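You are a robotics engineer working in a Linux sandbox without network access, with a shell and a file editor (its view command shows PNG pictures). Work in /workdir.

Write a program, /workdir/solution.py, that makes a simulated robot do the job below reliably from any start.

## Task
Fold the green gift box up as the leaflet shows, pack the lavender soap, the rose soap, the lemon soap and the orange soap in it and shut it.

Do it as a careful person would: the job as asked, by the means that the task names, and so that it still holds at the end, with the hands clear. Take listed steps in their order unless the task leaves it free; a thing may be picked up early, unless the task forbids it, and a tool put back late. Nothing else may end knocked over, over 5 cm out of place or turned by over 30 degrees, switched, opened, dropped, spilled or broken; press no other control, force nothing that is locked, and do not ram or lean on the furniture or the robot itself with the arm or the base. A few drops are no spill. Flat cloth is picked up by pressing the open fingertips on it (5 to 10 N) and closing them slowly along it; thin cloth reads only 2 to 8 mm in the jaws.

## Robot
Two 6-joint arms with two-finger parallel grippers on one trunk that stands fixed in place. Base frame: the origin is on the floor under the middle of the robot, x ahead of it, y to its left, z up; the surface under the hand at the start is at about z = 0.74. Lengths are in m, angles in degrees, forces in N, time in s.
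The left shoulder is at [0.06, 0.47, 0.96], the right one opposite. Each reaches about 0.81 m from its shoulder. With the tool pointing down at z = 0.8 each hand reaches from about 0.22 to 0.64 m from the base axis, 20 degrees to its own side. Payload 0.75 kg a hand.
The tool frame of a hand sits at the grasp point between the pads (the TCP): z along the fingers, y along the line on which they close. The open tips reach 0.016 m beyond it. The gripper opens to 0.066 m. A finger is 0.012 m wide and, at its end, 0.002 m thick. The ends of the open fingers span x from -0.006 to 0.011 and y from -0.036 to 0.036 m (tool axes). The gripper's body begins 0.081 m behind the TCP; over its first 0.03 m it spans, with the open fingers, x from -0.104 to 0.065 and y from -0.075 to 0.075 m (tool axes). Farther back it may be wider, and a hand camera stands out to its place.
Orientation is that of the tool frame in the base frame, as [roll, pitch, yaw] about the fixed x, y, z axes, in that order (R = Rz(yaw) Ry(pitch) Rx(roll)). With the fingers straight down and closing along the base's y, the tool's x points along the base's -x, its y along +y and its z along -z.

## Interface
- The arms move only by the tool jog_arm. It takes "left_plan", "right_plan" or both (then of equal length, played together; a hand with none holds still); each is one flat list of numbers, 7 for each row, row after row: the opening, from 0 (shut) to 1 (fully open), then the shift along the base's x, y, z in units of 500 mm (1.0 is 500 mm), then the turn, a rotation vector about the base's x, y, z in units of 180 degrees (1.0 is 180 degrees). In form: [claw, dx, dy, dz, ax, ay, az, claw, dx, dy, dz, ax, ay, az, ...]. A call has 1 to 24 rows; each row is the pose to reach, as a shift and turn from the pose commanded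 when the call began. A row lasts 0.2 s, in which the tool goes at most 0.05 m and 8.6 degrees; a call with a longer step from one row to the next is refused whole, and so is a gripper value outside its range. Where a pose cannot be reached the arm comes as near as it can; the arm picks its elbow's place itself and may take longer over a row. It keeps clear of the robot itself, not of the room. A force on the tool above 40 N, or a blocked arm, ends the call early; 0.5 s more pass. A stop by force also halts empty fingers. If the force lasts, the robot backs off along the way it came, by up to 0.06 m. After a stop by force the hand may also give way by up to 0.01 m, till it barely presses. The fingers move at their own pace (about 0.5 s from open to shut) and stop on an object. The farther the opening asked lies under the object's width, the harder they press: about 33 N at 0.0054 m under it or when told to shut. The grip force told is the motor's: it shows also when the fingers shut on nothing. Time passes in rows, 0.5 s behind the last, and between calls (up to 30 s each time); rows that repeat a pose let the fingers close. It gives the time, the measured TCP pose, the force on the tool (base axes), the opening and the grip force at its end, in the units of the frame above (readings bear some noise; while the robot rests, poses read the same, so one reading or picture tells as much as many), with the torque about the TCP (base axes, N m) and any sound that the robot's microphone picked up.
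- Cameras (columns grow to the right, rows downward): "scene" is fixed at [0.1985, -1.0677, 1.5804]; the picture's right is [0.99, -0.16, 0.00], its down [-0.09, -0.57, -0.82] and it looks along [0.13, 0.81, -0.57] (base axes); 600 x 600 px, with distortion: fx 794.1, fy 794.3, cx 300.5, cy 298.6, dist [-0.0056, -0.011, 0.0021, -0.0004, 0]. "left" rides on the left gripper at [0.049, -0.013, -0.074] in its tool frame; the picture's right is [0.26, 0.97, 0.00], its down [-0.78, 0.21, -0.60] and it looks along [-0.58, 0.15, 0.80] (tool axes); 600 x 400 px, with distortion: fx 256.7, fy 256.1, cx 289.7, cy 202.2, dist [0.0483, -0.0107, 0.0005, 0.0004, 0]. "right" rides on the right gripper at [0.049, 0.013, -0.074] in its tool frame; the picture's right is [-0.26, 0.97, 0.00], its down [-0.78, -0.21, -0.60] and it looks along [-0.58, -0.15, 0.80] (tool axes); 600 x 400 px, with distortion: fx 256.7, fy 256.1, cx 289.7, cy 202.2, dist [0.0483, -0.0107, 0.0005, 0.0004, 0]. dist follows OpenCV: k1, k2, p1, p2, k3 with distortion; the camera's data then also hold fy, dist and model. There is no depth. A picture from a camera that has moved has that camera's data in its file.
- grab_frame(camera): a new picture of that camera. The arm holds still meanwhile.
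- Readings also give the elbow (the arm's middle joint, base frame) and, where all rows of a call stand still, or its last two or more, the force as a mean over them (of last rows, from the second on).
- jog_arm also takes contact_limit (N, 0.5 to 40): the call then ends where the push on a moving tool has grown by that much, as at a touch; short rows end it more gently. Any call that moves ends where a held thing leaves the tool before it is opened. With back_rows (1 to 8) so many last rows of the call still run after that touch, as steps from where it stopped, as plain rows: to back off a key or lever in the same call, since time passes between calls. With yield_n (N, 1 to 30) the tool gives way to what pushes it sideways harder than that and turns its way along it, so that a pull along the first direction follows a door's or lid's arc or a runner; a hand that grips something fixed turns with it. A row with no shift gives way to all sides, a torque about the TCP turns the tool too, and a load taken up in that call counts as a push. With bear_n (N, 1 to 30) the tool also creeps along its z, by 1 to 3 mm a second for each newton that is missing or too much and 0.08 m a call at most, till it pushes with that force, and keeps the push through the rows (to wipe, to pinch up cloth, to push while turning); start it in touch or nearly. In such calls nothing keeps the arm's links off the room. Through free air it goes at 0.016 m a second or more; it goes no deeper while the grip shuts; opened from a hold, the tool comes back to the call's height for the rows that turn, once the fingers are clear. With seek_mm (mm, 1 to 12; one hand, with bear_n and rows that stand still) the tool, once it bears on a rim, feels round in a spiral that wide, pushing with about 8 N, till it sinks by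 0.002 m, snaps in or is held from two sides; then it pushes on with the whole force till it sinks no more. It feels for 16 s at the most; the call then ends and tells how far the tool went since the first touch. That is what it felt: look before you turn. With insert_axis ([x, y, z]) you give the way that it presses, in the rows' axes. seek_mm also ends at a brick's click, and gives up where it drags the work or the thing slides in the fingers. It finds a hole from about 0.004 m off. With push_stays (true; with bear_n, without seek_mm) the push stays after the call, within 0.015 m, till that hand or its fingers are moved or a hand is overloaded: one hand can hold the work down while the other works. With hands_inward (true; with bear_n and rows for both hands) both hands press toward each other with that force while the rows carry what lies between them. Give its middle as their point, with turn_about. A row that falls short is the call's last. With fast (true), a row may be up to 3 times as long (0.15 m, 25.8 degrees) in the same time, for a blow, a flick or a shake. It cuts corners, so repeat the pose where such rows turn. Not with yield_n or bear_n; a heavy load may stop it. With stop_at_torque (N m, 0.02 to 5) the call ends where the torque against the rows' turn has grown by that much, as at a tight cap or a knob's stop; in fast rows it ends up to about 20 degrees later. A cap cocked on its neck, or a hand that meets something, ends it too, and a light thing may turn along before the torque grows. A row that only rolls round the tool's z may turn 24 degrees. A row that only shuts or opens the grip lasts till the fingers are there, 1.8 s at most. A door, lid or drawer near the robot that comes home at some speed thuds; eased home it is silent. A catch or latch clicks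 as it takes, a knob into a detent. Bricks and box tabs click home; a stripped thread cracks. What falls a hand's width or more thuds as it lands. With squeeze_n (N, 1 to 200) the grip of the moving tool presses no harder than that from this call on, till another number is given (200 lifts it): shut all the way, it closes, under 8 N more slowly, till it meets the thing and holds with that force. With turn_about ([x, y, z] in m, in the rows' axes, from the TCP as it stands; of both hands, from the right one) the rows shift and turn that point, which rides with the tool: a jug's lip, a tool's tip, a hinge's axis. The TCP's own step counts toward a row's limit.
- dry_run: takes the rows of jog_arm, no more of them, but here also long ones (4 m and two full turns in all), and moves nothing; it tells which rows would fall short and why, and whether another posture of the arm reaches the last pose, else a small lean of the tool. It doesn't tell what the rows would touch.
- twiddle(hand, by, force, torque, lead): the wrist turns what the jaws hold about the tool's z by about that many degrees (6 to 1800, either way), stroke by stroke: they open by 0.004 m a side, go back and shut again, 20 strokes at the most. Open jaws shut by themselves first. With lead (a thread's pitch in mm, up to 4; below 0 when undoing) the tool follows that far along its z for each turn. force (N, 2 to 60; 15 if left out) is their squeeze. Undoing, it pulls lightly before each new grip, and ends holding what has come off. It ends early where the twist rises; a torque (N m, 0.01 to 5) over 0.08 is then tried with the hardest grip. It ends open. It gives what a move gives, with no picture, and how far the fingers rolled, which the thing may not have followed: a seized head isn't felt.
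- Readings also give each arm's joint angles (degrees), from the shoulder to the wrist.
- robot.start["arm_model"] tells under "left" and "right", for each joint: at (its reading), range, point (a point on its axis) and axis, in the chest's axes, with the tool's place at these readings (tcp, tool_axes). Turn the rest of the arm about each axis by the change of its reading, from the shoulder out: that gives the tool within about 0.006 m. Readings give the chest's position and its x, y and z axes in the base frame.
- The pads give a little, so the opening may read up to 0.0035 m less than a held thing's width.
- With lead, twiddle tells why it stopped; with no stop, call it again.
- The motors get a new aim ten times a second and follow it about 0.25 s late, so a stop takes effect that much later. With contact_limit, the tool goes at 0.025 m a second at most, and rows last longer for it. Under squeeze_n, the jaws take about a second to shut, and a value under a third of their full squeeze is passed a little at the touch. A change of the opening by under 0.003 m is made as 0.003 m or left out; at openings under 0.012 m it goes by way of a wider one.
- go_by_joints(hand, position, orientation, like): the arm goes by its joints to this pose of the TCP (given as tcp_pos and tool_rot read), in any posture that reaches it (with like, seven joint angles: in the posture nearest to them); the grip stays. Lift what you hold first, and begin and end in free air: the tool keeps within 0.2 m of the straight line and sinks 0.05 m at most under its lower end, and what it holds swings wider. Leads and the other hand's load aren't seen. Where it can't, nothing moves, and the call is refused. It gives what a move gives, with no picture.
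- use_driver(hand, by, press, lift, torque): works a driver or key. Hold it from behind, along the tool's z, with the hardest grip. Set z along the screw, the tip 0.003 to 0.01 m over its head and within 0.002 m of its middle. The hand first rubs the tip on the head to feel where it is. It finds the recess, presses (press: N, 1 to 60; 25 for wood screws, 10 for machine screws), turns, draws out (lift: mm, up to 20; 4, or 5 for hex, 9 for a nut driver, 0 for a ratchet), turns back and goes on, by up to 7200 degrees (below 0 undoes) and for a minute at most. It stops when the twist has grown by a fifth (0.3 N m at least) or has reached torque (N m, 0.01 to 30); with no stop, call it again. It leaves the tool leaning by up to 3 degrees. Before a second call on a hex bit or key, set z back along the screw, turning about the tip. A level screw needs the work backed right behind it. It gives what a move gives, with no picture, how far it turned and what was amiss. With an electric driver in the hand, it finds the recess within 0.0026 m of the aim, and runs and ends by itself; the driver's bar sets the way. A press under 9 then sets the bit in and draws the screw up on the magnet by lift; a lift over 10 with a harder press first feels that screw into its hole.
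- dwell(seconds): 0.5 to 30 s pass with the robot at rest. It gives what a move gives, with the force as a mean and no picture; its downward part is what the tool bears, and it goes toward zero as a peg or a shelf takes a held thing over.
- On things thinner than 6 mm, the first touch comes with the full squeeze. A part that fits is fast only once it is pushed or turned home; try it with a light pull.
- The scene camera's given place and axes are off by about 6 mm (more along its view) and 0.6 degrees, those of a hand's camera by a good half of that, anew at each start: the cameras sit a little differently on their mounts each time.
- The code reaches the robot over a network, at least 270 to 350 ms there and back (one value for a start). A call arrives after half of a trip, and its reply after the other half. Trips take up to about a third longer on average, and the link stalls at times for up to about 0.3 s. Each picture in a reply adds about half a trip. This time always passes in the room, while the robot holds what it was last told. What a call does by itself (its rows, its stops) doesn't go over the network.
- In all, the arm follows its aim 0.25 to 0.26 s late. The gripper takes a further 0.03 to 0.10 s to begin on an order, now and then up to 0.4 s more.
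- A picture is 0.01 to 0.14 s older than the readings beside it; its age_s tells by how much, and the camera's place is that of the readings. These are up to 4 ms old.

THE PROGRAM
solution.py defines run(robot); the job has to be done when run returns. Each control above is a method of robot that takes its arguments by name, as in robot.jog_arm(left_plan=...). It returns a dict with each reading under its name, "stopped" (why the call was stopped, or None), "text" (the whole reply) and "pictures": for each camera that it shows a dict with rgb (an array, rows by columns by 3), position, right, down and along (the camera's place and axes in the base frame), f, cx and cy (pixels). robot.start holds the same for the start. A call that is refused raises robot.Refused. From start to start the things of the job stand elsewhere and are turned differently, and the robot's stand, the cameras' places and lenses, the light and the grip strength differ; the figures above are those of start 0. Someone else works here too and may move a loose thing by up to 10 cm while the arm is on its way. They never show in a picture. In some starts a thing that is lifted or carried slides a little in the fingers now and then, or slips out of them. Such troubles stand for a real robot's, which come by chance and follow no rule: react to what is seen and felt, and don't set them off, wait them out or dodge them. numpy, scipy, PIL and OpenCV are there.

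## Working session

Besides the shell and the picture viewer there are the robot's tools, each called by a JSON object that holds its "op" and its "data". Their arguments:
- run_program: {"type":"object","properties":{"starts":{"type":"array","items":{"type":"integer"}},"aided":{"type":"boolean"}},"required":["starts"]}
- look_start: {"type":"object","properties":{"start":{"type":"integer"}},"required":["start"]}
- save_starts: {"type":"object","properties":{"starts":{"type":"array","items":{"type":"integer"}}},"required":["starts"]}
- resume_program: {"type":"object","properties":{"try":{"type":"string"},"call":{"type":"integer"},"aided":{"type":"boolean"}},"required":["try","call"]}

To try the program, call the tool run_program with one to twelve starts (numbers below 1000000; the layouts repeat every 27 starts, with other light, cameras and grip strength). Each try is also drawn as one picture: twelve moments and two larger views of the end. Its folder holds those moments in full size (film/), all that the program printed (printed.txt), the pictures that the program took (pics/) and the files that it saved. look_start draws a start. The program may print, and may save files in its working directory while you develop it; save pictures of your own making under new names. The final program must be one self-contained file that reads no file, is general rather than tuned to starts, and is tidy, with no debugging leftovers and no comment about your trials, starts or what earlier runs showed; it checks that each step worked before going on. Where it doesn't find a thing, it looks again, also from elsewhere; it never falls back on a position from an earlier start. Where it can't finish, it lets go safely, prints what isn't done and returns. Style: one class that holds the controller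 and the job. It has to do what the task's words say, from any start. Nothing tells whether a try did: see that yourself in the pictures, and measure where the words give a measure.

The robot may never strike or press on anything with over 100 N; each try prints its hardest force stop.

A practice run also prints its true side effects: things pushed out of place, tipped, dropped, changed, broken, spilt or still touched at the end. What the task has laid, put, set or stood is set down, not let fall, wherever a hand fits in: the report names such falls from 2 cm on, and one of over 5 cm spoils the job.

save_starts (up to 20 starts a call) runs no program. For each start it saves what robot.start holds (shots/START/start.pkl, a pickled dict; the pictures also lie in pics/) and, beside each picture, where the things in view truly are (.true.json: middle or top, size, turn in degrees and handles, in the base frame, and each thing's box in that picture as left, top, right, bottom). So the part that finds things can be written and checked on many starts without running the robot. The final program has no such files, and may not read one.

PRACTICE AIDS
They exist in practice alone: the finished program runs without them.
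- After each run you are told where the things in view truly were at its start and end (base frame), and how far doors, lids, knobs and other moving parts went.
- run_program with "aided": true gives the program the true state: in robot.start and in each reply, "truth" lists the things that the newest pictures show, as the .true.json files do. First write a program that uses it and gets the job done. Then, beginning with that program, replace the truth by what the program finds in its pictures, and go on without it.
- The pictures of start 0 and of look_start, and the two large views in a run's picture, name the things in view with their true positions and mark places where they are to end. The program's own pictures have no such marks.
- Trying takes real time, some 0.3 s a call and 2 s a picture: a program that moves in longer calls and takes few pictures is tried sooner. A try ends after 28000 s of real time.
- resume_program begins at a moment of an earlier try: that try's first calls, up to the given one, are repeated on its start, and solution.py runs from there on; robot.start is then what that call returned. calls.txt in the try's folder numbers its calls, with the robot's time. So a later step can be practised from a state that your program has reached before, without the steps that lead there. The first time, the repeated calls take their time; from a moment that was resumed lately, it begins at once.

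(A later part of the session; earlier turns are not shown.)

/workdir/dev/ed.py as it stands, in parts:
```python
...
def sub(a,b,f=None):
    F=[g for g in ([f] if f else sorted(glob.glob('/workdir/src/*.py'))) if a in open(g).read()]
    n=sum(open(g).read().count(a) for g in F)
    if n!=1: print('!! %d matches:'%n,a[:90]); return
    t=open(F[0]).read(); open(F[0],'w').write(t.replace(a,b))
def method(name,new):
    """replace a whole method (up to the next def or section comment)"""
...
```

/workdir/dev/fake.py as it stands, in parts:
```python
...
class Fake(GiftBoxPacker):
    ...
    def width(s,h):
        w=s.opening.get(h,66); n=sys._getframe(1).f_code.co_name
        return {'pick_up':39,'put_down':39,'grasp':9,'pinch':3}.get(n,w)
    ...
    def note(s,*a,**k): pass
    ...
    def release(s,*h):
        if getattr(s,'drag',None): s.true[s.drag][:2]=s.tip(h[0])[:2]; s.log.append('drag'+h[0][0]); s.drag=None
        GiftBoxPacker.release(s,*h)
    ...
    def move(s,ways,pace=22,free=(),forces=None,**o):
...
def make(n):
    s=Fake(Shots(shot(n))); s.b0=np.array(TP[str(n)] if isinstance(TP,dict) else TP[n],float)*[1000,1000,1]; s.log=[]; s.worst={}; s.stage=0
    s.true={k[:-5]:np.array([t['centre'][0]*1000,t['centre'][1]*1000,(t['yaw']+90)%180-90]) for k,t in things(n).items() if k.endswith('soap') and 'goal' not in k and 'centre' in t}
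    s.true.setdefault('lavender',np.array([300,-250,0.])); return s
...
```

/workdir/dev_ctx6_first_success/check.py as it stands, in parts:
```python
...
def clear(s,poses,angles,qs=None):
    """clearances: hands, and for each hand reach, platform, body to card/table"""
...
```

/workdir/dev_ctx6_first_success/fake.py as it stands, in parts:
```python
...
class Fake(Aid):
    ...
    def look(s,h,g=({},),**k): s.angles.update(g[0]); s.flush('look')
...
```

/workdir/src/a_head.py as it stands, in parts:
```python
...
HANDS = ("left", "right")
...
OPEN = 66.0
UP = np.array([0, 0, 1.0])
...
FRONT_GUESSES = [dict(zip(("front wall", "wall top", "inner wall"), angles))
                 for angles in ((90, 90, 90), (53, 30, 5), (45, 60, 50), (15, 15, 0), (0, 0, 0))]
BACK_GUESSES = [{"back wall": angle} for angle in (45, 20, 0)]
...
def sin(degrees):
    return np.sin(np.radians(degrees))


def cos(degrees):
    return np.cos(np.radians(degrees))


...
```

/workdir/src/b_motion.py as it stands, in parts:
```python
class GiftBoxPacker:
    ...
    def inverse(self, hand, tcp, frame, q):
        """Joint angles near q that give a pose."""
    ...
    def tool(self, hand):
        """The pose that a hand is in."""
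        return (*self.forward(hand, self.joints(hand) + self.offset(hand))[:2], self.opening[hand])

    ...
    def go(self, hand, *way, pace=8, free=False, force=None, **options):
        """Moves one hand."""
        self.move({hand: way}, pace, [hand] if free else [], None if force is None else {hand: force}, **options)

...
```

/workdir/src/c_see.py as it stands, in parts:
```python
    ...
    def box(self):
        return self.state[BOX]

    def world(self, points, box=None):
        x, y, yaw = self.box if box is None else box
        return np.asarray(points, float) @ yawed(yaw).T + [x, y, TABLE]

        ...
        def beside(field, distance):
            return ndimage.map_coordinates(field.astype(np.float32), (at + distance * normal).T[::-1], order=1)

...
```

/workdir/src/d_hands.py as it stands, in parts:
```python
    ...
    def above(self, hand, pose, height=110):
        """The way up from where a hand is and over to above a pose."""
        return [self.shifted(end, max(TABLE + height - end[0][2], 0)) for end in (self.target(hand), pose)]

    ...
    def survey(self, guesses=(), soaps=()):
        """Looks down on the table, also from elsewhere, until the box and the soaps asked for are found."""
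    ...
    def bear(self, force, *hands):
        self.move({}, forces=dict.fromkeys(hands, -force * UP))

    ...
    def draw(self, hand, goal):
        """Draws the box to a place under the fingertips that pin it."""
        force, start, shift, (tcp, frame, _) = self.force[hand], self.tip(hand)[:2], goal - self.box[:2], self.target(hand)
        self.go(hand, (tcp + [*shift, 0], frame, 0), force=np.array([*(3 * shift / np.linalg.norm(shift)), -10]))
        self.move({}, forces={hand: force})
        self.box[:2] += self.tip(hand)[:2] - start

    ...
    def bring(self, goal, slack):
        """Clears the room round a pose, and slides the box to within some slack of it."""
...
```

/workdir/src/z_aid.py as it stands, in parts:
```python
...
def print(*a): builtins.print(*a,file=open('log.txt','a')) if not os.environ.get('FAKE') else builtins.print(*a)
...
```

```bash
cd /workdir && cat src/e_fold.py
```

```text
    # ---------------------------------------------------------------- the tray

    def beside(self, name, hand, heading, back, shift=0):
        """For work at a crease: poses of the outer fingertip by its distance out from the crease, its height and its
        lean away from it; and where that fingertip is in the same terms."""
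        hinge, way = (np.array(vector, float) for vector in PANELS[name][1:3])
        hinge, outer = hinge + shift * way, np.sign(way @ [-sin(heading), cos(heading)])

        def pose(out, z, lean, opening=OPEN, finger=1):
            return self.pose((*(hinge + out * way), z), heading, outer * lean, back, opening=opening, finger=finger * outer)

        def where(finger=1):
            tip = self.local(self.tip(hand, finger * outer))
            return np.array([(tip[:2] - hinge) @ way, tip[2] - 4.5 * abs(sin(back))])
        return pose, where

    def pry(self, name, width, lifter, pose, where, force, height):
        """Drags the free edge of a flat panel up by friction, so far that its crease keeps it off the table."""
        holder = OTHER[lifter]
        pinning = self.force[holder]
        for _ in range(4):
            self.go(lifter, *self.above(lifter, pose(width + 10, 50, 6), 50), pose(width + 10, 50, 6), pace=30, free=True)
            self.look(lifter)
            out = yawed(self.box[2]) @ [*PANELS[name][2], 0]
            self.go(lifter, pose(width + 8, 8, 6), pace=12, free=True)
            self.go(lifter, pose(width + 5, 0, 6), pose(width, 0, 6), pace=4, force=-2 * UP)
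            self.move({}, forces={lifter: -3 * UP - force * out, holder: pinning + 0.5 * force * out})
            self.note("preload", lifter, where)
            edge, top = where(), 0
            if abs(edge[0] - width) < 12:
                self.box[:2] += (edge[0] + 3 - width) * out[:2]
                for z in np.arange(1, 14) * height / 5:
                    angle = np.degrees(np.arcsin(min(z, top + height / 4) / width))
                    along, across = cos(angle) * out + sin(angle) * UP, cos(angle) * UP - sin(angle) * out
                    self.go(lifter, pose(width * cos(angle) - 3, z, 6 + angle / 4), pace=4, force=90 / width * across - force * along)
                    self.note(round(z), lifter, where)
                    tip = where() - [0, min(edge[1], 2)]
                    if np.linalg.norm(tip) < 0.85 * width - 3:
                        break
                    top = tip[1]
                    if top > height:
                        break
            self.move({lifter: [pose(width + 12, max(where()[1], top) + 6, 14)]}, 10, forces={lifter: 0 * UP, holder: pinning})
            if top > 0.82 * height:
                return
        raise RuntimeError(f"the {name} does not come off the table")

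    def fold_side(self, side):
        """Lifts a side off the table and folds it well over, while the other hand pins the base."""
        name, width, lifter, holder = side + " side", 48.5, OTHER[side], side
        heading, back, lean, force, most = (-90, 22, (-12, -19, 21), 20, 168) if side == "right" else (90, 20, (42, 0, -21), 16, 160)
        self.bring(*(((355, 30, 8), (10, 12, 4)) if side == "right" else ((380, 25, 8), (45, 30, 7))))
        hinge, way = (np.array(vector, float) for vector in PANELS[name][1:3])
        pose, where = self.beside(name, lifter, heading, back)
        self.hold(holder, hinge - 103 * way, lean, force)
        if side == "left":
            self.draw(holder, (405, 20))
        if self.angles[name] < 10:
            self.pry(name, width, lifter, pose, where, 16, 0.4 * width)
        self.go(lifter, *self.above(lifter, pose(width + 12, 50, 6), 50), pose(width + 12, 50, 6), pace=25, free=True)
        self.look(lifter, [{name: max(self.angles[name], 7)}])
        self.go(lifter, pose(width + 9, 8, 14), pace=12, free=True)
        self.go(lifter, pose(width + 6, -1, 14), pose(width - 11, -1, 16), pace=6)
        self.note("under", lifter, where)
        low = [(33, 3, 17), (29, 10, 20), (23, 16, 23), (14, 22, 25), (4, 25, 27), (-6, 26, 29)]
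        self.move({lifter: [pose(*step) for step in low]}, 6, forces={holder: yawed(self.box[2]) @ [*(4 * way), -force]})
        self.note("up", lifter, where)
        arc = [pose(30 * cos(angle), 1.5 + 30 * sin(angle), min(36, angle / 4), 100 - angle / 3) for angle in np.linspace(120, most, 4)]
        self.move({lifter: arc}, 6, forces={holder: -0.9 * force * UP})
        self.note("arc", lifter, where)
        self.wait(20)
        self.go(lifter, *arc[-2::-1], pose(0, 35, 26), pose(22, width - 5, 20), pose(25, width + 30, 14), pace=10)
        self.look(lifter, self.side_guesses(side))
        if side == "left":
            self.draw(holder, (390, 10))
        self.release(holder)
        self.survey()

    def side_guesses(self, side):
        return [{f"{side} side": angle, f"{side} front ear": ear, f"{side} back ear": ear} for angle, ear in ((85, -20), (82, 0), (45, 0), (5, 0))]

    def fold_ears(self, end):
        """Turns the two front or back ears in, pushing low down so that the sides stay upright."""
        hand, way, radius, most = ("right", -1, 46, 135) if end == "front" else ("left", 1, 43, 140)
        self.bring((390, 10, 8), (18, 20, 8))
        self.hold(OTHER[hand], (0, -100 * way), (0, -25 * way, 0), 15)
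        for side, sign in (("right", 1), ("left", -1)):
            def push(angle, z=None):
                share = np.clip(angle / 150, 0, 1)
                point = (sign * (89 - radius * sin(angle)), way * (73.2 + radius * cos(angle)), z or np.interp(angle, (75, 150), (15, 9)))
                return self.pose(point, -90 * way, sign * way * (8 - 23 * share), 18 + 8 * share, opening=OPEN - 56 * share, finger=sign * way)
            name = f"{side} {end} ear"
            if self.angles[name] > 72:
                continue
            self.go(hand, *self.above(hand, push(-35, 80), 90), pace=30, free=True)
            self.look(hand, [{name: self.angles[name]}], 4)
            start = min(self.angles[name], 0) - 35
            self.go(hand, push(start, 60), push(start), pace=15, free=True)
            self.go(hand, *map(push, np.linspace(start + 20, most, 12)))
            self.note("in", hand)
            self.wait(10)
            self.go(hand, *map(push, (120, 100, 80, 55)), push(50, 80), pace=10)
            self.angles[name] = 85
            if end == "back":
                nudge = ((112, 80), (112, 32), (83, 32), (105, 32), (105, 80))
                self.go(hand, *(self.pose((sign * u, 55, z), -90, sign * 12, 18, opening=OPEN, finger=sign) for u, z in nudge), pace=15)
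        self.release(OTHER[hand])
        self.look(hand, self.ear_guesses(end), 4)
        self.survey(self.ear_guesses(end))

    def ear_guesses(self, end):
        return [{f"left {end} ear": left, f"right {end} ear": right} for left in (85, 0) for right in (85, 0)]

    def at_front(self, out, z, lean, opening, finger=-1, back=0):
        """A pose of the right hand at the front wall, to one side so that the left hand has room beside it."""
        return self.pose((35, -76.5 - out, z), 0, -lean * FRONT_SIGN, back, opening=opening, finger=-finger * FRONT_SIGN)

    def over_front(self, turn):
        """The pose in which the inner fingertip has rolled the inner wall so far over the upright front wall."""
        lean, ahead = np.interp(turn, (90, 135, 180), (35, 22, 0)), 4 * min(turn / 90, 1)
        out = -6.75 * sin(turn / 2) - 35 * sin(turn) + 1.5 * cos(turn)
        z = 49.75 + 6.75 * cos(turn / 2) + 35 * cos(turn) + 1.5 * sin(turn)
        gap = 55 if turn < 100 else (np.interp(turn, (140, 180), (10, 2)) - out) / cos(lean)
        return self.beside("front wall", "right", 0, 0)[0](out - ahead, z - ahead * sin(turn) * 2, lean, gap, -1)

    def up_front(self):
        """The way on which the inner fingertip pushes the creased front wall upright."""
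        pose, _ = self.beside("front wall", "right", 0, 0)
        return [pose(72, 53, 35, 55, -1)] + [pose(84 * cos(angle), 84 * sin(angle), 35, 55, -1) for angle in (50, 65, 80)]

    def raise_front(self):
        """Lifts the front wall off the table, and creases it and its top against the ears."""
        pose, where = self.beside("front wall", "right", 0, 0)
        self.bring((392, 10, 8), (18, 20, 8))
        self.hold("left", (-5, 35), (0, 38, 0), 18)
        self.pry("inner wall", 70, "right", *self.beside("inner wall", "right", 0, 0, -23.5), 14, 43)
        self.go("right", pose(116, 25, 48), pose(114, 8, 48), pose(110, -1, 48), pace=12)
        under = ((85, -1, 49), (72, 0, 50), (58, 0, 50), (42, 2, 50), (37, 13, 48), (32, 22, 45), (25, 30, 40), (13, 37, 30), (0, 39, 22), (-10, 40, 20))
        for step in under:
            self.go("right", pose(*step))
            self.note(step, "right", where)
        self.go("right", pose(20, 45, 30), pose(55, 55, 30), pose(75, 80, 30), pose(80, 110, 35), pose(80, 95, 35, 55, -1), pace=14)
        self.go("right", pose(80, 50, 35, 55, -1), *self.up_front()[1:], *map(self.over_front, (5, 30, 55, 75)))
        self.note("creased", "right", lambda: where(-1))
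        self.wait(5)
        self.go("right", *map(self.over_front, (55, 30)), pose(20, 90, 35, 55, -1), pose(70, 90, 35, 55, -1), pace=12)
        self.release("left")
        self.survey(FRONT_GUESSES[1:])

    def tuck_front(self):
        """Rolls the inner wall down over the ears, while the left hand keeps the sides upright, until the tabs are home."""
        def astride(z, opening):
            frame = self.pose((0, 0, 0), -90, 0, 58)[1]
            return self.world((0, 73.2, z)) - frame @ [19, 0, -34], frame, opening

        def work(*poses, down=0, **options):
            try:
                self.go("right", *poses, pace=6, force=-down * UP, **options)
            except RuntimeError as trouble:
                if "left the tool" not in str(trouble):
                    raise
            self.note((round(self.width("right"), 1), self.reading["right_gripper_force"]), "right", lambda: where(-1))
        (pose, where), (pinch, _) = self.beside("front wall", "right", 0, 0), self.beside("front wall", "right", 0, 10)
        self.bring((395, 12, 8), (22, 25, 9))
        self.move({"left": self.above("left", astride(80, OPEN)) + [astride(80, OPEN)],
                   "right": self.above("right", pose(75, 100, 35, 55, -1))}, 25, HANDS)
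        self.look("right", moved=4)
        self.look("left", moved=1)
        self.go("left", astride(52, OPEN), pace=6)
        self.bear(12, "left")
        self.go("left", astride(48, 48), pace=6)
        self.note("closed", "left")
        self.go("right", *self.up_front(), *map(self.over_front, (5, 30, 55, 75, 95, 115, 130)))
        self.note("rolled", "right", lambda: where(-1))
        for out, z, lean, gap in ((-37, 22, 5, 43), (-33, 18, -8, 37), (-27, 14, -10, 29), (-21, 12, -10, 22), (-15, 11, -8, 15)):
            work(pinch(out, z, lean, gap, -1))
        work(pinch(-4, 13, -3, 0, 0))
        work(pinch(-4, 14, 4, 0, 0), down=4)
        for lean in (-3, -9, -15):
            work(pinch(-4 + min(lean + 5, 0) / 3, 13, lean, 0, 0), down=12)
        work(pinch(-4, 13, -4, 0, 0), down=12)
        work(pinch(-4, 8, 0, 30, 0), pinch(-4, 80, 0, 30, 0), squeeze_n=200)
        self.release("left")
        self.survey(FRONT_GUESSES[:2])
        if self.angles["front wall"] > 80:
            frame = self.pose((0, 0, 0), 90, 0, 60)[1]
            down = self.world((0, -71, 52)) - frame @ [13, 0, -8], frame, 0
            self.go("right", *self.above("right", down), self.shifted(down, 20), pace=25, free=True)
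            self.go("right", down, pace=6)
            self.bear(14, "right")
            self.note("pressed", "right")
            self.release("right")
            self.survey(FRONT_GUESSES[:2])

    def is_tray(self):
        """Whether the front wall stays up by itself; if so, the tray's creases are square for good."""
        if self.angles["front wall"] > 82 and self.angles["inner wall"] > 70:
            self.locked = {*FRONT_GUESSES[0], *(f"{side} {part}" for side in HANDS for part in ("side", "front ear"))}
            self.angles.update(dict.fromkeys(self.locked, 90))
        return bool(self.locked)

    # ---------------------------------------------------------------- the lid

    def on_front(self, z, back, opening=0):
        return self.pose((0, -72.5, z), 0, 0, back, opening=opening)

    def grasp(self, hand, back):
        """Takes the tray by its front wall."""
        self.go(hand, *self.above(hand, self.on_front(75, back, OPEN), 90), pace=30, free=True)
        self.look(hand)
        self.go(hand, self.on_front(60, back, 40), self.on_front(22, back, 40), pace=12, free=True)
        self.go(hand, self.on_front(22, back))
        self.note(("grip", round(self.width(hand), 1)), hand)
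        if not 4 < self.width(hand) < 14:
            raise RuntimeError("the front wall is not between the fingers")

    def let_go(self, hand):
        tcp, frame, _ = self.tool(hand)
        self.go(hand, (tcp, frame, 0), force=0 * UP)
        self.go(hand, (tcp, frame, 40))
        self.go(hand, (tcp + 50 * UP, frame, 40), pace=15)
        self.secured = False

    def secure(self, goal):
        """Slides the tray to a pose by its front wall with the right hand, which keeps it pressed to the table there."""
        if not self.secured:
            if not self.reaches("right", self.on_front(22, 10)):
                self.hold("left", (0, 0), (0, 15, 12), 12)
                self.draw("left", (370, 30))
                self.release("left")
            self.go("left", *self.above("left", self.pose((0, 230, 215), 0, 35, 0, 45), 215), pace=30, free=True)
            self.grasp("right", 10)
            self.secured = True
        else:
            self.go("left", self.pose((0, 230, 235), 0, 30, 0, 45), pace=30, free=True)
        way = []
        for self.box[:] in np.linspace(self.box, goal, 5)[1:]:
            way.append(self.on_front(22, 10))
        self.go("right", *way, pace=15, force=0 * UP)
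        self.bear(8, "right")

    def raise_back(self):
        """Folds the back wall by rolling the tray over onto it and back, while the lid lies on the table."""
        def rolled(angle):
            (tcp, frame, _), hinge = self.on_front(22, 0), self.world((0, 76.5, 1.5))
            turn = rot(-np.radians(angle) * yawed(self.box[2])[:, 0])
            return hinge + turn @ (tcp - hinge), turn @ frame, 0
        if self.angles["back wall"] < 10:
            self.bring((395, 60, 8), (25, 70, 9))
        if np.linalg.norm(self.box[:2] - (400, 105)) > 12:
            self.hold("left", (0, 15), (0, 12, 0), 12)
            self.draw("left", (400, 105))
            self.release("left")
        self.grasp("left", 0)
        self.go("left", *map(rolled, np.linspace(10, 92, 9)), pace=15)
        self.bear(6, "left")
        self.wait(15)
        self.note("held", "left")
        self.go("left", *map(rolled, range(80, -1, -10)), pace=15, force=0 * UP)
        self.go("left", self.on_front(22, 0, 40))
        self.go("left", self.on_front(70, 0, 40), pace=15)
        self.go("left", self.pose((-90, -60, 215), 0, opening=OPEN), pace=30)
        self.survey(BACK_GUESSES)

    def on_panel(self, name, point, into, opening, angles):
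        """The pose that puts the fingertips at a point of a panel, one on each face, pointing along a direction in it."""
        frame, shift = folded({**self.angles, **angles})[name]
        axes = yawed(self.box[2]) @ frame @ np.c_[np.cross(-UP, into), -UP, into]
        return self.world(frame @ point + shift) - axes @ [3.5, 0, 16], axes, opening

    def pinch(self, name, grip, clear):
        """Takes a flap of the lid between the left hand's fingers."""
        self.go("left", grip(min(self.angles[name], 80), 45, clear), pace=25, free=True)
        self.look("left", moved=2)
        self.go("left", grip(self.angles[name], 45, 40), grip(self.angles[name], 45), pace=10)
        self.go("left", grip(self.angles[name], 0))
        self.note(("grip", round(self.width("left"), 1)), "left")
        if not 0.8 < self.width("left") < 8:
            raise RuntimeError(f"the {name} is not between the fingers")

    def fold_wing(self, side):
        """Pinches a wing of the lid and rolls it nearly flat onto the lid, so that it springs back to a right angle."""
        name, sign = side + " lid wing", 1 if side == "right" else -1
        into = np.array([-sign * sin(35), -cos(35), 0])

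        def grip(angle, opening, back=0):
            wall = self.angles["back wall"] + np.interp(angle, (95, 150), (2, 15))
            return self.on_panel(name, [sign * 110, 234, 0] - back * into, into, opening, {name: angle, "back wall": wall})
        self.secure((320, 40, 15) if side == "right" else (305, 50, -33))
        if side == "left":
            self.go("left", self.pose((-60, 250, 200), 0, 35, 0, 45), pace=30, free=True)
        self.pinch(name, grip, 50)
        self.go("left", *(grip(angle, 0) for angle in np.linspace(self.angles[name], 160, 9)[1:]), pace=15)
        self.note(("rolled", round(self.width("left"), 1)), "left")
        self.wait(20)
        self.go("left", *(grip(angle, 0) for angle in (140, 120, 102)), pace=15)
        self.go("left", grip(102, 24))
        self.go("left", grip(100, 24, 50), pace=12)
        self.go("left", grip(80, OPEN, 70), pace=20, free=True)
        self.look("left", [{name: angle} for angle in (92, 50, 5)], 2)

    def fold_flap(self):
        """Pinches the lid's flap and creases it."""
        name, into = "lid flap", np.array([0, -1.0, 0])

        def grip(angle, opening, back=0):
            wall = self.angles["back wall"] - np.interp(angle, (60, 100), (0, 8))
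            return self.on_panel(name, [0, 283 + back, 0], into, opening, {name: angle, "back wall": wall})
        self.secure((360, -35, 8))
        self.pinch(name, grip, 55)
        self.go("left", *(grip(angle, 0) for angle in np.linspace(self.angles[name], 100, 6)[1:]), pace=15)
        self.note("rolled", "left")
        self.go("left", grip(80, 0), grip(55, 0), pace=15)
        self.go("left", grip(55, 30))
        self.go("left", grip(55, 30, 45), grip(20, OPEN, 70), pace=15)
        self.look("left", [{name: 50}, {name: 5}], 2)
        self.let_go("right")

    def on_lid(self, wall, lid, along, height=-1.5):
        frame, shift = folded({"back wall": wall, "lid": lid})["lid"]
        return frame @ [0, 124.75 + along, height] + shift

    def shut(self):
        """The left hand brings the back wall up and the lid over; the right one tucks the flap in and presses the lid down."""
        def push(wall, lid, along, lean=45):
            return self.pose(self.on_lid(wall, lid, along, -3.5), 0, lean, opening=60, finger=-1)

        def stop(v, z):
            return self.pose((0, v, z), 90, 0, 45)

        def cup(lid, flap, lift=0):
            upper = self.on_lid(90, lid, 112, -1.5 - lift)
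            lower = self.on_lid(90, lid, 143 + 22 * cos(flap) + 1.5 * sin(flap), 22 * sin(flap) - 1.5 * cos(flap) - lift)
            gap = (upper - lower)[1:]
            return self.pose(upper, 0, -bearing(gap), opening=np.linalg.norm(gap), finger=1)
        rest = self.angles["back wall"]
        self.move({"right": self.above("right", stop(-95, 60), 80) + [stop(-95, 20)],
                   "left": self.above("left", push(rest, 0, 240, 50), 215) + [push(rest, 0, 240, 50), push(rest - 12, 0, 190, 60)]}, 25, HANDS)
        self.move({"right": [stop(-81, 18)], "left": [push(rest - 10, 0, 118, 62)]}, 12)
        for step in ((60, 2, 112, 55), (80, 4, 100), (88, 4, 42), (90, 20, 42), (90, 40, 42), (90, 52, 42), (90, 62, 42)):
            self.go("left", push(*step), pace=10)
            self.note(step, "left", lambda: self.local(self.tip("left", -1))[1:])
        self.angles.update({"back wall": 90, "lid": 58})
        self.go("right", stop(-130, 40), stop(-150, 150), cup(55, 45, 25), pace=25, free=True)
        self.snap("scene", "right")
        for step in ((62, 45), (69, 50), (70, 80), (70, 112), (76, 110), (80, 105)):
            self.go("right", cup(*step), pace=6)
            self.note(step, "right", lambda: self.local(self.tip("right", -1))[1:])
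        for lid, lean, opening in ((80, 0, 60), (85, 15, 50), (90, 15, 50)):
            self.go("right", self.pose(self.on_lid(90, lid, 120), 0, lean, opening=opening, finger=1), pace=6)
            self.note(lid, "right", lambda: self.local(self.tip("right", 1))[1:])
        for force in range(2, 13, 2):
            if self.local(self.tip("right", 1))[2] > 50:
                self.bear(force, "right")
                self.note(force, "right", lambda: self.local(self.tip("right", 1))[1:])
        self.wait(15)
        tcp, frame, _ = self.tool("left")
        self.go("left", (tcp - 40 * frame[:, 2], frame, 60), pace=10)
        self.release("right")
        self.survey(LID_GUESSES)
```

```bash
cd /workdir && ls runs | tail -20 && cat dev/s.sh dev/rs.sh dev/ed.py dev/fake.py dev/lib.py && for r in $(ls -d runs/05[6-9]* runs/06* 2>/dev/null); do echo $r; cat $r/log.txt | cut -c1-200 | tail -32; done
```

```text
048_start7
049_start7
050_start7
051_start7
052_start7
053_start7
054_start13
054_start14
054_start19
054_start24
054_start26
054_start5
055_start13
055_start19
055_start24
055_start26
055_start5
055_start7
056_start13
057_start19
# s.sh RUN [pattern] [cols]: key lines of all starts
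cd /workdir; for d in runs/$1*; do echo "#### $d"; grep -E "${2:-^(BAD|Trying|RECOVER|FAILED|While|Looking|ALL|Traceback|== saved|.*Error|.*HEARD)}" $d/log.txt | cut -c1-${3:-170}; done
# rs.sh RUN STAGE: resume call numbers
cd /workdir; for d in runs/$1*; do t=$(grep "== saved $2 " $d/log.txt | awk '{print $5}'); [ -n "$t" ] && echo $d $(grep " $(printf %.1f $t) s dwell" $d/calls.txt); done
import glob
def sub(a,b,f=None):
    F=[g for g in ([f] if f else sorted(glob.glob('/workdir/src/*.py'))) if a in open(g).read()]
    n=sum(open(g).read().count(a) for g in F)
    if n!=1: print('!! %d matches:'%n,a[:90]); return
    t=open(F[0]).read(); open(F[0],'w').write(t.replace(a,b))
def method(name,new):
    """replace a whole method (up to the next def or section comment)"""
    import re
    for g in sorted(glob.glob('/workdir/src/[a-y]*.py')):
        t=open(g).read(); m=re.search(r'^    def %s\(self.*?(?=^    def |^    # ---|^    @|^def |\Z)'%name,t,re.S|re.M)
        if m:
            old=m.group(0); tail=old[len(old.rstrip('\n')):]
            open(g,'w').write(t[:m.start()]+(new.strip('\n')+tail if new else '')+t[m.end():]); return
    print('!! no method',name)
exec(open('dev/lib.py').read()); exec(open('dev/check.py').read()); np.set_printoptions(precision=0,suppress=True,linewidth=200)
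TP=json.load(open('dev/true_pose.json')); LOW=[]
class Fake(GiftBoxPacker):
    worst={}; check=False
    def joints(s,h): return s.goal[h] if h in s.goal else GiftBoxPacker.joints(s,h)
    def width(s,h):
        w=s.opening.get(h,66); n=sys._getframe(1).f_code.co_name
        return {'pick_up':39,'put_down':39,'grasp':9,'pinch':3}.get(n,w)
    def wait(s,t): pass
    def snap(s,*a): pass
    def note(s,*a,**k): pass
    def feel(s,*a): pass
    def sight_fingers(s,*a): pass
    def anchor(s,h,p): s.goal[h]=s.aim[h]=s.inverse(h,*p[:2],s.chain[h]['zero'])
    def play(s,steps,o):
        for h in steps[0]: s.aim[h]=steps[-1][h][0]
    def grab(s,c): return {'bare':0}
    def sample(s,v,f,p): return np.ones(len(p))
    def search(s,v): s.box[:]=s.b0
    def soaps_in(s,v,floor=0):
        return {k:p.copy() for k,p in s.true.items()}
    def put_down(s,spot,*a):
        k=min(s.true,key=lambda k:np.linalg.norm(s.true[k][:2]-s.carried[:2])); s.log.append(f'{k[:2]}>{spot[0]:.0f}'); GiftBoxPacker.put_down(s,spot,*a); s.true[k]=spot.copy()
    def press(s,poses,force,height=3):
        GiftBoxPacker.press(s,poses,force,height); s.drag=None
        if height>3: h=list(poses)[0]; s.drag=min(s.true,key=lambda k:np.linalg.norm(s.true[k][:2]-s.tip(h)[:2]))
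    def release(s,*h):
        if getattr(s,'drag',None): s.true[s.drag][:2]=s.tip(h[0])[:2]; s.log.append('drag'+h[0][0]); s.drag=None
        GiftBoxPacker.release(s,*h)
    def explain(s,v,g,*a): s.angles.update(g[0] if g else {}); return True
    def flush(s,tag):
        if s.worst: print('  ',tag,{k:v for k,v in s.worst.items() if v[0]<(25 if k=='hh' else 15)})
        s.worst={}
    def move(s,ways,pace=22,free=(),forces=None,**o):
        rows={h:s.trace(h,w,pace) for h,w in ways.items()}; n=max(map(len,rows.values()),default=1)
        fr=sys._getframe(1)
        while fr.f_code.co_name in('go','press','release','hold','bear','rest'): fr=fr.f_back
        for k in sorted(set(range(0,n,2))|{n-1}) if s.check else []:
            st={h:rows[h][min(k,len(rows[h])-1)] if h in rows else (s.goal[h],s.opening[h]) for h in HANDS}
            P={h:(*s.forward(h,q)[:2],w) for h,(q,w) in st.items()}
            if s.stage>0 and fr.f_code.co_name not in('approach','pick_up','put_down','pack'):
                for h in P: c=np.vstack(cloud(h,P[h])); c=c[c[:,2]<TABLE+30]; LOW.append(c[np.argsort(c[:,1])[:3]])
            for key,v in clear(s,P,s.angles,{h:q for h,(q,w) in st.items()}).items():
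                if v<s.worst.get(key,[999])[0]: s.worst[key]=(round(v),fr.f_code.co_name,fr.f_lineno)
        for h in rows:
            for q,w in rows[h]:
                m=np.degrees(np.minimum(q-s.chain[h]['limits'][:,0],s.chain[h]['limits'][:,1]-q))
                if m.min()<s.worst.get(h[0]+'lim',[999])[0]: s.worst[h[0]+'lim']=(round(m.min()),int(m.argmin()),fr.f_code.co_name,fr.f_lineno)
        GiftBoxPacker.move(s,ways,pace,(),forces,**o)
def make(n):
    s=Fake(Shots(shot(n))); s.b0=np.array(TP[str(n)] if isinstance(TP,dict) else TP[n],float)*[1000,1000,1]; s.log=[]; s.worst={}; s.stage=0
    s.true={k[:-5]:np.array([t['centre'][0]*1000,t['centre'][1]*1000,(t['yaw']+90)%180-90]) for k,t in things(n).items() if k.endswith('soap') and 'goal' not in k and 'centre' in t}
    s.true.setdefault('lavender',np.array([300,-250,0.])); return s
if sys.argv[1]=='park':
    for n in range(27):
        s=make(n); s.check=len(sys.argv)>2
        try: s.begin(); s.bring((355,30,8),(10,12,4))
        except RuntimeError as e: s.log.append('!!'+str(e))
        print(n,*s.log); s.check and s.flush('')
elif sys.argv[1]!='none':
    s=make(7); first=int(sys.argv[1])
    for s.stage,(what,f,*_) in enumerate(s.steps()):
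        s.check=s.stage>=first; f()
        if s.check: print('==',what); s.flush('')
        s.worst={}; _[0]()
    if LOW: L=np.vstack(LOW); print([ (x,L[(L[:,0]>=x)&(L[:,0]<x+50),1].min(initial=0).round()) for x in range(200,600,50)])
import os,sys,types,json,pickle,glob
os.environ['FAKE']='1'
exec(''.join(open(f).read() for f in sorted(glob.glob('/workdir/src/[a-y]_*.py'))))
class Shots:
    Refused=KeyError
    def __init__(s,st): s.start=st
    def grab_frame(s,camera): return s.start
def shot(n): return pickle.load(open(f'/workdir/shots/{n}/start.pkl','rb'))
def things(n):
    T={}
    for f in glob.glob(f'/workdir/shots/{n}/pics/*.true.json'):
        for t in json.load(open(f))['things']: T[t['name']]=t
    return T
runs/056_start13
== 6 fold the inner wall down
LOOK 26 r 397,22,7 err 7,-8,-1 mis .04 fw=52/52 wt=31/23 iw=7/16 ls=89/84 lfe=85/84 lbe=87/87 rs=82/81 rfe=86/86 rbe=89/90 
LOOK 27 l 397,23,7 err 8,-8,-1 mis .02 fw=50/52 wt=33/23 iw=8/16 ls=90/84 lfe=85/84 lbe=87/87 rs=81/81 rfe=86/86 rbe=93/90 
   closed L 6,17,32 lag 2,3,-3 d -4,9,1 rbe=85 lbe=82 iw=16 rs=92 ls=92 wt=23 rfe=89 fw=52 lfe=89 
   rolled R -38,30 lag 3,1,5 d -4,9,1 iw=55 wt=69 fw=90 
   (43.4,0.5) R -39,25 lag 2,2,2 d -4,9,1 iw=60 
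   (35.8,2.0) R -30,19 lag 0,0,0 d -4,9,1 rbe=87 lbe=84 iw=74 
   (29.2,2.7) R -29,27 lag 4,2,12 d -1,14,2 bw=2 rbe=92 lbe=88 wt=74 tilt 2
   (20.4,3.9) R -24,25 lag 0,0,0 d -1,18,3 rbe=96 lbe=91 iw=82 wt=79 tilt 1
   (15.4,6.6) R -21,29 lag 6,5,17 d 0,19,3 rbe=98 lbe=93 iw=92 wt=77 tilt 2
   (8.0,33.3) R -14,28 lag 4,6,15 d -1,18,2 rbe=94 lbe=91 iw=113 wt=67 tilt 1
   (8.4,33.2) R -13,26 lag 2,4,11 d -2,16,2 bw=-0 rbe=90 lbe=87 iw=119 wt=60 
   (8.2,33.2) R -10,24 lag 2,2,11 d -2,15,2 iw=111 wt=69 
   (9.2,33.1) R -11,24 lag 3,1,11 d -2,15,2 iw=108 wt=72 
   (12.0,33.1) R -14,23 lag 5,0,11 d -1,18,2  
   (8.2,32.6) R -13,24 lag 2,4,10 d -2,17,2 iw=117 wt=62 
   (29.6,0.8) R -22,93 lag 5,3,12 d 1,6,3 bw=13 rbe=86 lbe=82 iw=68 wt=44 fw=74 tilt 15
LOOK 28 lr 403,17,8 err 6,-13,-1 mis .03/.03 fw=54/52 wt=55/43 iw=28/67 bw=0/13 ls=88/87 lfe=86/85 lbe=76/75 rs=81/90 rfe=90/86 rbe=83/86 
FAILED fold the inner wall down
runs/057_start19
== 6 fold the inner wall down
LOOK 29 r 389,6,8 err -8,3,1 mis .04 fw=52/52 wt=33/30 iw=6/8 ls=84/83 lfe=84/86 lbe=88/88 rs=84/83 rfe=84/86 rbe=89/89 
LOOK 30 l 389,6,8 err -8,4,1 mis .01 fw=53/52 wt=31/30 iw=5/8 ls=82/83 lfe=84/86 lbe=88/88 rs=84/83 rfe=83/86 rbe=89/89 
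   closed L -16,30,30 lag -1,2,-4 d 15,-5,0 lbe=80 ls=92 rbe=85 iw=8 fw=52 rfe=86 wt=30 lfe=89 
   rolled R -42,31 lag 3,4,6 d 15,-5,0 rs=87 iw=53 fw=90 rfe=93 wt=71 
   (43.7,0.4) R -41,27 lag 2,3,4 d 15,-5,0 lbe=82 iw=58 
   (35.9,1.5) R -33,20 lag 1,1,1 d 15,-5,0 iw=71 
   (30.4,1.5) R -28,20 lag 0,0,0 d 16,-5,0 iw=79 
   (21.6,2.0) R -21,18 lag 3,0,5 d 16,-2,0 lbe=85 iw=88 wt=76 
   (17.0,1.8) R -18,24 lag 0,0,0 d 16,-1,0 lbe=88 iw=100 rfe=90 wt=69 tilt 1
   (8.3,24.1) R -14,27 lag 3,6,13 d 16,1,0 iw=117 wt=63 tilt 2
   (8.5,23.9) R -11,23 lag 2,3,8 d 16,-2,-1 lbe=85 iw=119 wt=61 
   (8.5,24.6) R -9,22 lag 1,1,8 d 15,-3,-1 lbe=82 iw=114 wt=66 
   (9.7,23.2) R -12,20 lag 2,1,7 d 16,-1,-1  
   (12.9,24.2) R -13,19 lag 3,-1,7 d 17,0,0  
   (8.5,23.6) R -12,19 lag 2,3,5 d 16,0,0 iw=116 wt=64 
   (30.1,1.2) R -21,91 lag 4,2,10 d 16,-16,1 bw=13 lbe=76 ls=89 iw=73 fw=77 wt=46 tilt 17
LOOK 31 lr 397,14,10 err -7,2,1 mis .02/.02 fw=54/53 wt=56/42 iw=28/66 bw=0/13 ls=86/85 lfe=87/86 lbe=86/85 rs=84/88 rfe=86/86 rbe=87/86 
FAILED fold the inner wall down
```

```bash
cd /workdir && cat > dev/x.py <<'EOF'
exec(open('dev/ed.py').read())
method('at_front','')
sub('''    def beside(self, name, hand, heading, back, shift=0):''','''    def beside(self, name, hand, heading, back, shift=(0, 0)):''')
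sub('''        hinge, outer = hinge + shift * way, np.sign''','''        hinge, outer = hinge + shift, np.sign''')
sub('''"right", 0, 0, -23.5), 14, 43)''','''"right", 0, 0, (0, 23.5)), 14, 43)''')
method('over_front','''
    def over_front(self, pose, *turns):
        """The poses in which the inner fingertip has rolled the inner wall so far over the upright front wall."""
        for turn in turns:
            lean, ahead = np.interp(turn, (90, 135), (35, 22)), 4 * min(turn / 90, 1)
            out = -6.75 * sin(turn / 2) - 35 * sin(turn) + 1.5 * cos(turn)
            z = 49.75 + 6.75 * cos(turn / 2) + 35 * cos(turn) + 1.5 * sin(turn)
            yield pose(out - ahead, z - ahead * sin(turn) * 2, lean, 55 if turn < 100 else (10 - out) / cos(lean), -1)
''')
method('up_front','''
    def up_front(self, pose):
        """The way on which the inner fingertip pushes the creased front wall upright and begins to roll it over."""
        rise = [pose(84 * cos(angle), 84 * sin(angle), 35, 55, -1) for angle in (50, 65, 80)]
        return [pose(76, 52, 35, 55, -1), *rise, *self.over_front(pose, 5, 30, 55, 75)]
''')
sub('''self.go("right", pose(80, 50, 35, 55, -1), *self.up_front()[1:], *map(self.over_front, (5, 30, 55, 75)))''','''self.go("right", *self.up_front(pose))''')
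sub('''self.go("right", *map(self.over_front, (55, 30)), pose(20, 90, 35, 55, -1), pose(70, 90, 35, 55, -1), pace=12)
        self.release("left")''','''self.go("right", *self.over_front(pose, 55, 30), pose(20, 90, 35, 55, -1), pose(70, 90, 35, 55, -1), pace=12)
        self.draw("left", (403, 0))
        self.release("left")''')
method('tuck_front','''
    def persist(self, hand, pose, **options):
        """Goes to a pose although the fingers lose and regain their hold on the way."""
        for _ in range(4):
            try:
                return self.go(hand, pose, pace=6, **options)
            except RuntimeError as trouble:
                if "left the tool" not in str(trouble):
                    raise

    def tuck_front(self):
        """Rolls the inner wall down over the ears while the left hand keeps the sides upright; then the right hand keeps
        the wall pinched while the left one presses its tabs home."""
        def astride(z, opening):
            frame = self.pose((0, 0, 0), -90, 0, 58)[1]
            return self.world((0, 73.2, z)) - frame @ [19, 0, -34], frame, opening

        def on_top(z, opening=0):
            return self.pose((-62, -71, z), -90, -25, 12, opening)
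        pose, where = self.beside("front wall", "right", 0, 5, (35, 0))
        self.bring((403, 0, 8), (16, 22, 9))
        curled = self.angles["wall top"] + self.angles["inner wall"] > 60
        self.move({"left": self.above("left", astride(80, OPEN)) + [astride(80, OPEN)],
                   "right": self.above("right", pose(75, 100, 35, 55, -1))}, 25, HANDS)
        self.look("right", moved=4)
        self.look("left", moved=1)
        self.go("left", astride(52, OPEN), pace=6)
        self.bear(12, "left")
        self.go("left", astride(48, 48), pace=6)
        self.note("closed", "left")
        way = [pose(out, z, 35, 55) for out, z in ((55, 45), (45, 32), (2, 30))] if curled else self.up_front(pose)
        self.go("right", *way, *self.over_front(pose, 95, 115, 130))
        self.note("rolled", "right", lambda: where(-1))
        for step in ((-37, 22, 5, 43), (-33, 18, -8, 37), (-27, 14, -10, 29), (-21, 13, -10, 22), (-15, 13, -8, 15)):
            self.persist("right", pose(*step, -1))
            self.note((round(self.width("right"), 1), self.reading["right_gripper_force"]), "right", lambda: where(-1))
        self.persist("right", pose(-4, 15, 0, 0, 0), squeeze_n=200)
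        self.note((round(self.width("right"), 1), self.reading["right_gripper_force"]), "right", lambda: where(-1))
        if not 5 < self.width("right") < 13:
            raise RuntimeError("the inner wall is not down")
        self.release("left")
        self.persist("right", pose(-3.5, where(0)[1] - 4, 1, 0, 0), squeeze_n=9, force=-3 * UP)
        self.note((round(self.width("right"), 1), self.reading["right_gripper_force"]), "right", lambda: where(-1))
        self.go("left", *self.above("left", on_top(100, OPEN)), pace=25, free=True)
        self.angles.update({"front wall": 90, "wall top": 68, "inner wall": 112})
        self.look("left", moved=4)
        self.go("left", on_top(70), pace=15, free=True)
        self.go("left", on_top(54), pace=6)
        clicks = self.clicks
        for force in (8, 12, 16, 19):
            if self.clicks == clicks:
                self.bear(force, "left")
                self.note(force, "left")
        tcp, frame, _ = self.tool("right")
        self.go("right", (tcp, frame, 45), force=0 * UP, squeeze_n=200)
        self.note("opened", "right")
        self.go("right", (tcp + 70 * UP, frame, 45), pace=12)
        self.note("left it", "left")
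        self.release("left")
        self.survey(FRONT_GUESSES)
''')
sub("for angles in ((90, 90, 90), (53, 30, 5), (45, 60, 50), (15, 15, 0), (0, 0, 0))]","for angles in ((90, 90, 90), (53, 30, 5), (52, 43, 66), (15, 15, 0), (0, 0, 0))]")
EOF
python3 dev/x.py; cat dev/check.py; time python3 dev/fake.py 5 2>&1 | tail -30
```

```text
from scipy.spatial import cKDTree
def _box(x,y,z,d=9):
    g=[np.linspace(a,b,max(2,int(abs(b-a)/d)+2)) for a,b in (x,y,z)]
    P=np.stack(np.meshgrid(*g,indexing='ij'),-1); m=np.ones(P.shape[:3],bool); m[1:-1,1:-1,1:-1]=False
    return P[m]
def _finger(t):
    return [(x,y,16-t) for x in np.linspace(max(-30,-1-.364*t),min(28,8+.176*t),3) for y in (.096*t,min(27,2+.477*t))]
_FING=np.array([p for t in range(0,88,4) for p in _finger(t)])
def _body(h):
    c=-13 if h=='left' else 13
    return np.vstack([_box((-35,20),(-75,75),(-100,-72)),_box((45,65),(c-14,c+14),(-97,-75)),_box((20,45),(c-8,c+8),(-110,-95)),_box((-115,-60),(-21,21),(-140,-90)),_box((-60,-35),(-15,15),(-130,-105)),_box((-32,28),(-30,30),(-235,-100),12)])
_BODY={h:_body(h) for h in HANDS}
def cloud(h,pose,q=None,s=None):
    p,R,w=pose
    f=np.vstack([(_FING+[0,w/2,0])*[1,k,1] for k in (1,-1)])@R.T+p
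    b=_BODY[h]@R.T+p
    if q is not None:
        wr=p-200*R[:,2]; ax=s.forward(h,q)[2][3:,3]; ax=ax*np.sign(ax@(np.array([60,470 if h=='left' else -470,1100])-wr))
        e1=np.cross(ax,[0,0,1]); e1/=np.linalg.norm(e1); e2=np.cross(ax,e1)
        b=np.vstack([b]+[wr+np.arange(-20,300,20)[:,None]*ax+30*(np.cos(a)*e1+np.sin(a)*e2) for a in np.arange(8)*np.pi/4])
    return f,b
def _fill(o):
    o=np.array(o,np.float32); lo,hi=o.min(0),o.max(0)
    g=[(u,v) for u in np.arange(lo[0],hi[0],7) for v in np.arange(lo[1],hi[1],7) if cv2.pointPolygonTest(o,(float(u),float(v)),False)>0]
    e=[a+(b-a)*k for a,b in zip(o,np.roll(o,1,0)) for k in np.arange(0,1,4/np.linalg.norm(b-a))]
    P=np.array(g+e); return np.c_[P,0*P[:,0]]
_PAN={n:_fill(p[3]) for n,p in PANELS.items()}
def boxcloud(s,angles,skip=()):
    return np.vstack([s.world(_PAN[n]@R.T+t) for n,(R,t) in folded(angles).items() if n not in skip])
def platform(P):
    d=np.maximum(np.c_[P[:,0]-175,0*P[:,0],np.maximum(P[:,2]-850,780-P[:,2])],0); return np.linalg.norm(d,axis=1).min()
def reach(h,pose): return 600-np.linalg.norm(pose[0]-200*pose[1][:,2]-[60,470 if h=='left' else -470,960])
def clear(s,poses,angles,qs=None):
    """clearances: hands, and for each hand reach, platform, body to card/table"""
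    C={h:cloud(h,p,qs and qs[h],s) for h,p in poses.items()}; out={}
    if len(C)==2: out['hh']=cKDTree(np.vstack(C['left'])).query(np.vstack(C['right']))[0].min()
    T=cKDTree(boxcloud(s,angles))
    for h,(f,b) in C.items():
        out[h[0]+'reach']=reach(h,poses[h]); out[h[0]+'plat']=platform(np.vstack([f,b])); out[h[0]+'body']=min(T.query(b)[0].min(),b[:,2].min()-TABLE)
        if qs: out[h[0]+'j5']=abs(np.degrees(qs[h][4]))
    return out
== fold the front wall up
    {}
Traceback (most recent call last):
  File "/workdir/dev/fake.py", line 63, in <module>
    s.check=s.stage>=first; f()
                            ~^^
  File "<string>", line 1017, in tuck_front
RuntimeError: the inner wall is not down
real	0m5.300s
user	0m5.331s
sys	0m0.070s
```

```bash
cd /workdir && sed -i "s/'grasp':9,/'grasp':9,'tuck_front':9,/" dev/fake.py && sed -i "s/if v\[0\]<(25 if k=='hh' else 15)/if v[0]<(35 if k=='hh' else 25)/" dev/fake.py && time python3 dev/fake.py 2 2>&1 | tail -32
```

```text
== fold the left side up
    {'hh': (21, 'fold_side', 908), 'lbody': (15, 'draw', 695), 'rplat': (16, 'fold_side', 894), 'rj5': (17, 'fold_side', 901), 'llim': (10, 1, 'draw', 694)}
== turn the front ears in
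    {'rreach': (22, 'fold_ears', 930), 'rbody': (21, 'fold_ears', 931), 'rj5': (21, 'fold_ears', 930), 'rlim': (9, 1, 'fold_ears', 930)}
== turn the back ears in
    {'lplat': (19, 'fold_ears', 930), 'lbody': (23, 'fold_ears', 931), 'lj5': (17, 'fold_ears', 931), 'llim': (19, 1, 'fold_ears', 938)}
== fold the front wall up
    {'hh': (30, 'raise_front', 968), 'lbody': (24, 'draw', 695), 'lj5': (24, 'raise_front', 963), 'rbody': (24, 'raise_front', 968)}
== fold the inner wall down
    {'hh': (1, 'tuck_front', 1034), 'lj5': (17, 'tuck_front', 1021), 'rreach': (23, 'persist', 983), 'rbody': (1, 'tuck_front', 1009), 'llim': (18, 1, 'tuck_front', 1036), 'rlim': (10, 1, 'persist', 983)}
== fold the back wall up
    {'hh': (27, 'raise_back', 1106), 'llim': (15, 1, 'raise_back', 1104)}
== fold the lid's right wing
    {'lbody': (17, 'fold_wing', 1137), 'lj5': (24, 'secure', 1072)}
== fold the lid's left wing
    {'lbody': (17, 'fold_wing', 1137), 'rplat': (22, 'secure', 1083), 'llim': (24, 5, 'fold_wing', 1137)}
== fold the lid's flap
    {'rplat': (22, 'secure', 1079), 'rbody': (23, 'secure', 1083), 'llim': (15, 4, 'fold_flap', 1155)}
== pack the lavender soap
    {'rreach': (16, 'put_down', 800), 'rbody': (12, 'put_down', 797), 'rlim': (9, 1, 'put_down', 798)}
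== pack the rose soap
    {'rlim': (14, 1, 'pick_up', 784)}
== pack the lemon soap
    {'rlim': (18, 1, 'put_down', 797)}
== pack the orange soap
    {'rlim': (22, 1, 'pack', 826)}
== shut the lid
    {'hh': (27, 'shut', 1188), 'lbody': (0, 'shut', 1185), 'lj5': (24, 'shut', 1185), 'rbody': (17, 'shut', 1203), 'rlim': (22, 1, 'shut', 1181)}
[(200, np.float64(-25.0)), (250, np.float64(-132.0)), (300, np.float64(-131.0)), (350, np.float64(-206.0)), (400, np.float64(-273.0)), (450, np.float64(-200.0)), (500, np.float64(0.0)), (550, np.float64(0.0))]
real	0m17.795s
user	0m17.928s
sys	0m0.051s
```

```bash
cd /workdir && cat src/[a-y]_*.py | sed -n '1009p;1034p;1185p' ; cat > dev/x.py <<'EOF'
import sys; sys.argv=['','none']
exec(open('dev/fake.py').read())
s=make(7); s.box[:]=(403,0,8); ang={'front wall':90,'wall top':70,'inner wall':110,'left side':90,'right side':90,'left front ear':90,'right front ear':90,'left back ear':90,'right back ear':90}
def ev(L,R):
    P={'left':L,'right':R}; qs={h:s.inverse(h,*P[h][:2],s.chain[h]['zero']) for h in P}
    return clear(s,P,ang,qs)
for ur,br in ((35,5),(45,0),(45,-8),(55,0)):
  pose,_=s.beside("front wall","right",0,br,(ur,0))
  for ul,hd,side,back in ((-62,-90,-25,12),(-62,-90,-25,25),(-62,-90,-15,25),(-62,-75,-15,25),(-62,-60,0,30),(-50,-60,0,35),(-62,-90,-35,12)):
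    L=s.pose((ul,-71,54),hd,side,back,0)
    try:
        c=ev(L,pose(-4,20,0,0,0)); up=[ev(L,pose(-4+o,z,l,45,0))['hh'] for o,z,l in ((0,40,0),(0,60,0),(0,90,0))]; up2=[ev(L,pose(-4+o,z,l,45,0))['hh'] for o,z,l in ((3,40,12),(8,62,20),(30,80,20))]
        print(ur,br,'|',ul,hd,side,back,'hh %.0f'%c['hh'],np.array(up),np.array(up2),'lplat %.0f rreach %.0f lreach %.0f wx %.0f'%(c['lplat'],c['rreach'],c['lreach'],(L[0]-200*L[1][:,2])[0]))
    except RuntimeError as e: print(e)
EOF
python3 dev/x.py
```

```text
        self.go("right", *way, *self.over_front(pose, 95, 115, 130))
        self.go("right", (tcp + 70 * UP, frame, 45), pace=12)
            self.go("left", push(*step), pace=10)
35 5 | -62 -90 -25 12 hh 23 [12.  2.  1.] [14.  3. 16.] lplat 59 rreach 52 lreach 43 wx 257
35 5 | -62 -90 -25 25 hh 23 [12.  3.  2.] [20. 22. 38.] lplat 59 rreach 52 lreach 87 wx 257
35 5 | -62 -90 -15 25 hh 10 [5. 2. 2.] [11. 19. 28.] lplat 74 rreach 52 lreach 78 wx 289
35 5 | -62 -75 -15 25 hh 14 [3. 2. 2.] [14. 24. 30.] lplat 65 rreach 52 lreach 68 wx 270
35 5 | -62 -60 0 30 hh 2 [4. 4. 3.] [12. 17. 15.] lplat 82 rreach 52 lreach 81 wx 287
35 5 | -50 -60 0 35 hh 1 [1. 6. 2.] [ 7. 16. 22.] lplat 86 rreach 52 lreach 93 wx 289
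35 5 | -62 -90 -35 12 hh 33 [23. 13. 17.] [26. 19. 26.] lplat 48 rreach 52 lreach 50 wx 225
45 0 | -62 -90 -25 12 hh 32 [17. 13. 20.] [20. 17. 25.] lplat 59 rreach 30 lreach 43 wx 257
45 0 | -62 -90 -25 25 hh 31 [17. 14. 19.] [25. 29. 43.] lplat 59 rreach 30 lreach 87 wx 257
45 0 | -62 -90 -15 25 hh 20 [5. 1. 1.] [12. 21. 40.] lplat 74 rreach 30 lreach 78 wx 289
45 0 | -62 -75 -15 25 hh 23 [9. 3. 5.] [19. 30. 48.] lplat 65 rreach 30 lreach 68 wx 270
45 0 | -62 -60 0 30 hh 12 [12. 12. 17.] [31. 24. 17.] lplat 82 rreach 30 lreach 81 wx 287
45 0 | -50 -60 0 35 hh 15 [14. 14.  7.] [24. 28. 25.] lplat 86 rreach 30 lreach 93 wx 289
45 0 | -62 -90 -35 12 hh 46 [35. 32. 35.] [39. 38. 42.] lplat 48 rreach 30 lreach 50 wx 225
45 -8 | -62 -90 -25 12 hh 36 [30. 27. 35.] [32. 31. 38.] lplat 59 rreach 6 lreach 43 wx 257
45 -8 | -62 -90 -25 25 hh 35 [29. 26. 35.] [36. 39. 53.] lplat 59 rreach 6 lreach 87 wx 257
45 -8 | -62 -90 -15 25 hh 19 [11.  9. 16.] [16. 23. 46.] lplat 74 rreach 6 lreach 78 wx 289
45 -8 | -62 -75 -15 25 hh 28 [18. 15. 20.] [24. 35. 58.] lplat 65 rreach 6 lreach 68 wx 270
45 -8 | -62 -60 0 30 hh 21 [19. 20. 29.] [40. 29. 24.] lplat 82 rreach 6 lreach 81 wx 287
45 -8 | -50 -60 0 35 hh 23 [21. 22. 20.] [36. 29. 31.] lplat 86 rreach 6 lreach 93 wx 289
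45 -8 | -62 -90 -35 12 hh 54 [49. 46. 51.] [52. 52. 56.] lplat 48 rreach 6 lreach 50 wx 225
55 0 | -62 -90 -25 12 hh 37 [25. 23. 29.] [28. 27. 33.] lplat 59 rreach 22 lreach 43 wx 257
55 0 | -62 -90 -25 25 hh 36 [25. 23. 28.] [33. 36. 49.] lplat 59 rreach 22 lreach 87 wx 257
55 0 | -62 -90 -15 25 hh 23 [ 7.  6. 11.] [15. 22. 41.] lplat 74 rreach 22 lreach 78 wx 289
55 0 | -62 -75 -15 25 hh 25 [15. 11. 14.] [22. 33. 53.] lplat 65 rreach 22 lreach 68 wx 270
55 0 | -62 -60 0 30 hh 16 [17. 17. 26.] [38. 29. 21.] lplat 82 rreach 22 lreach 81 wx 287
55 0 | -50 -60 0 35 hh 18 [19. 19. 15.] [33. 31. 29.] lplat 86 rreach 22 lreach 93 wx 289
55 0 | -62 -90 -35 12 hh 54 [44. 42. 45.] [48. 48. 51.] lplat 48 rreach 22 lreach 50 wx 225
```

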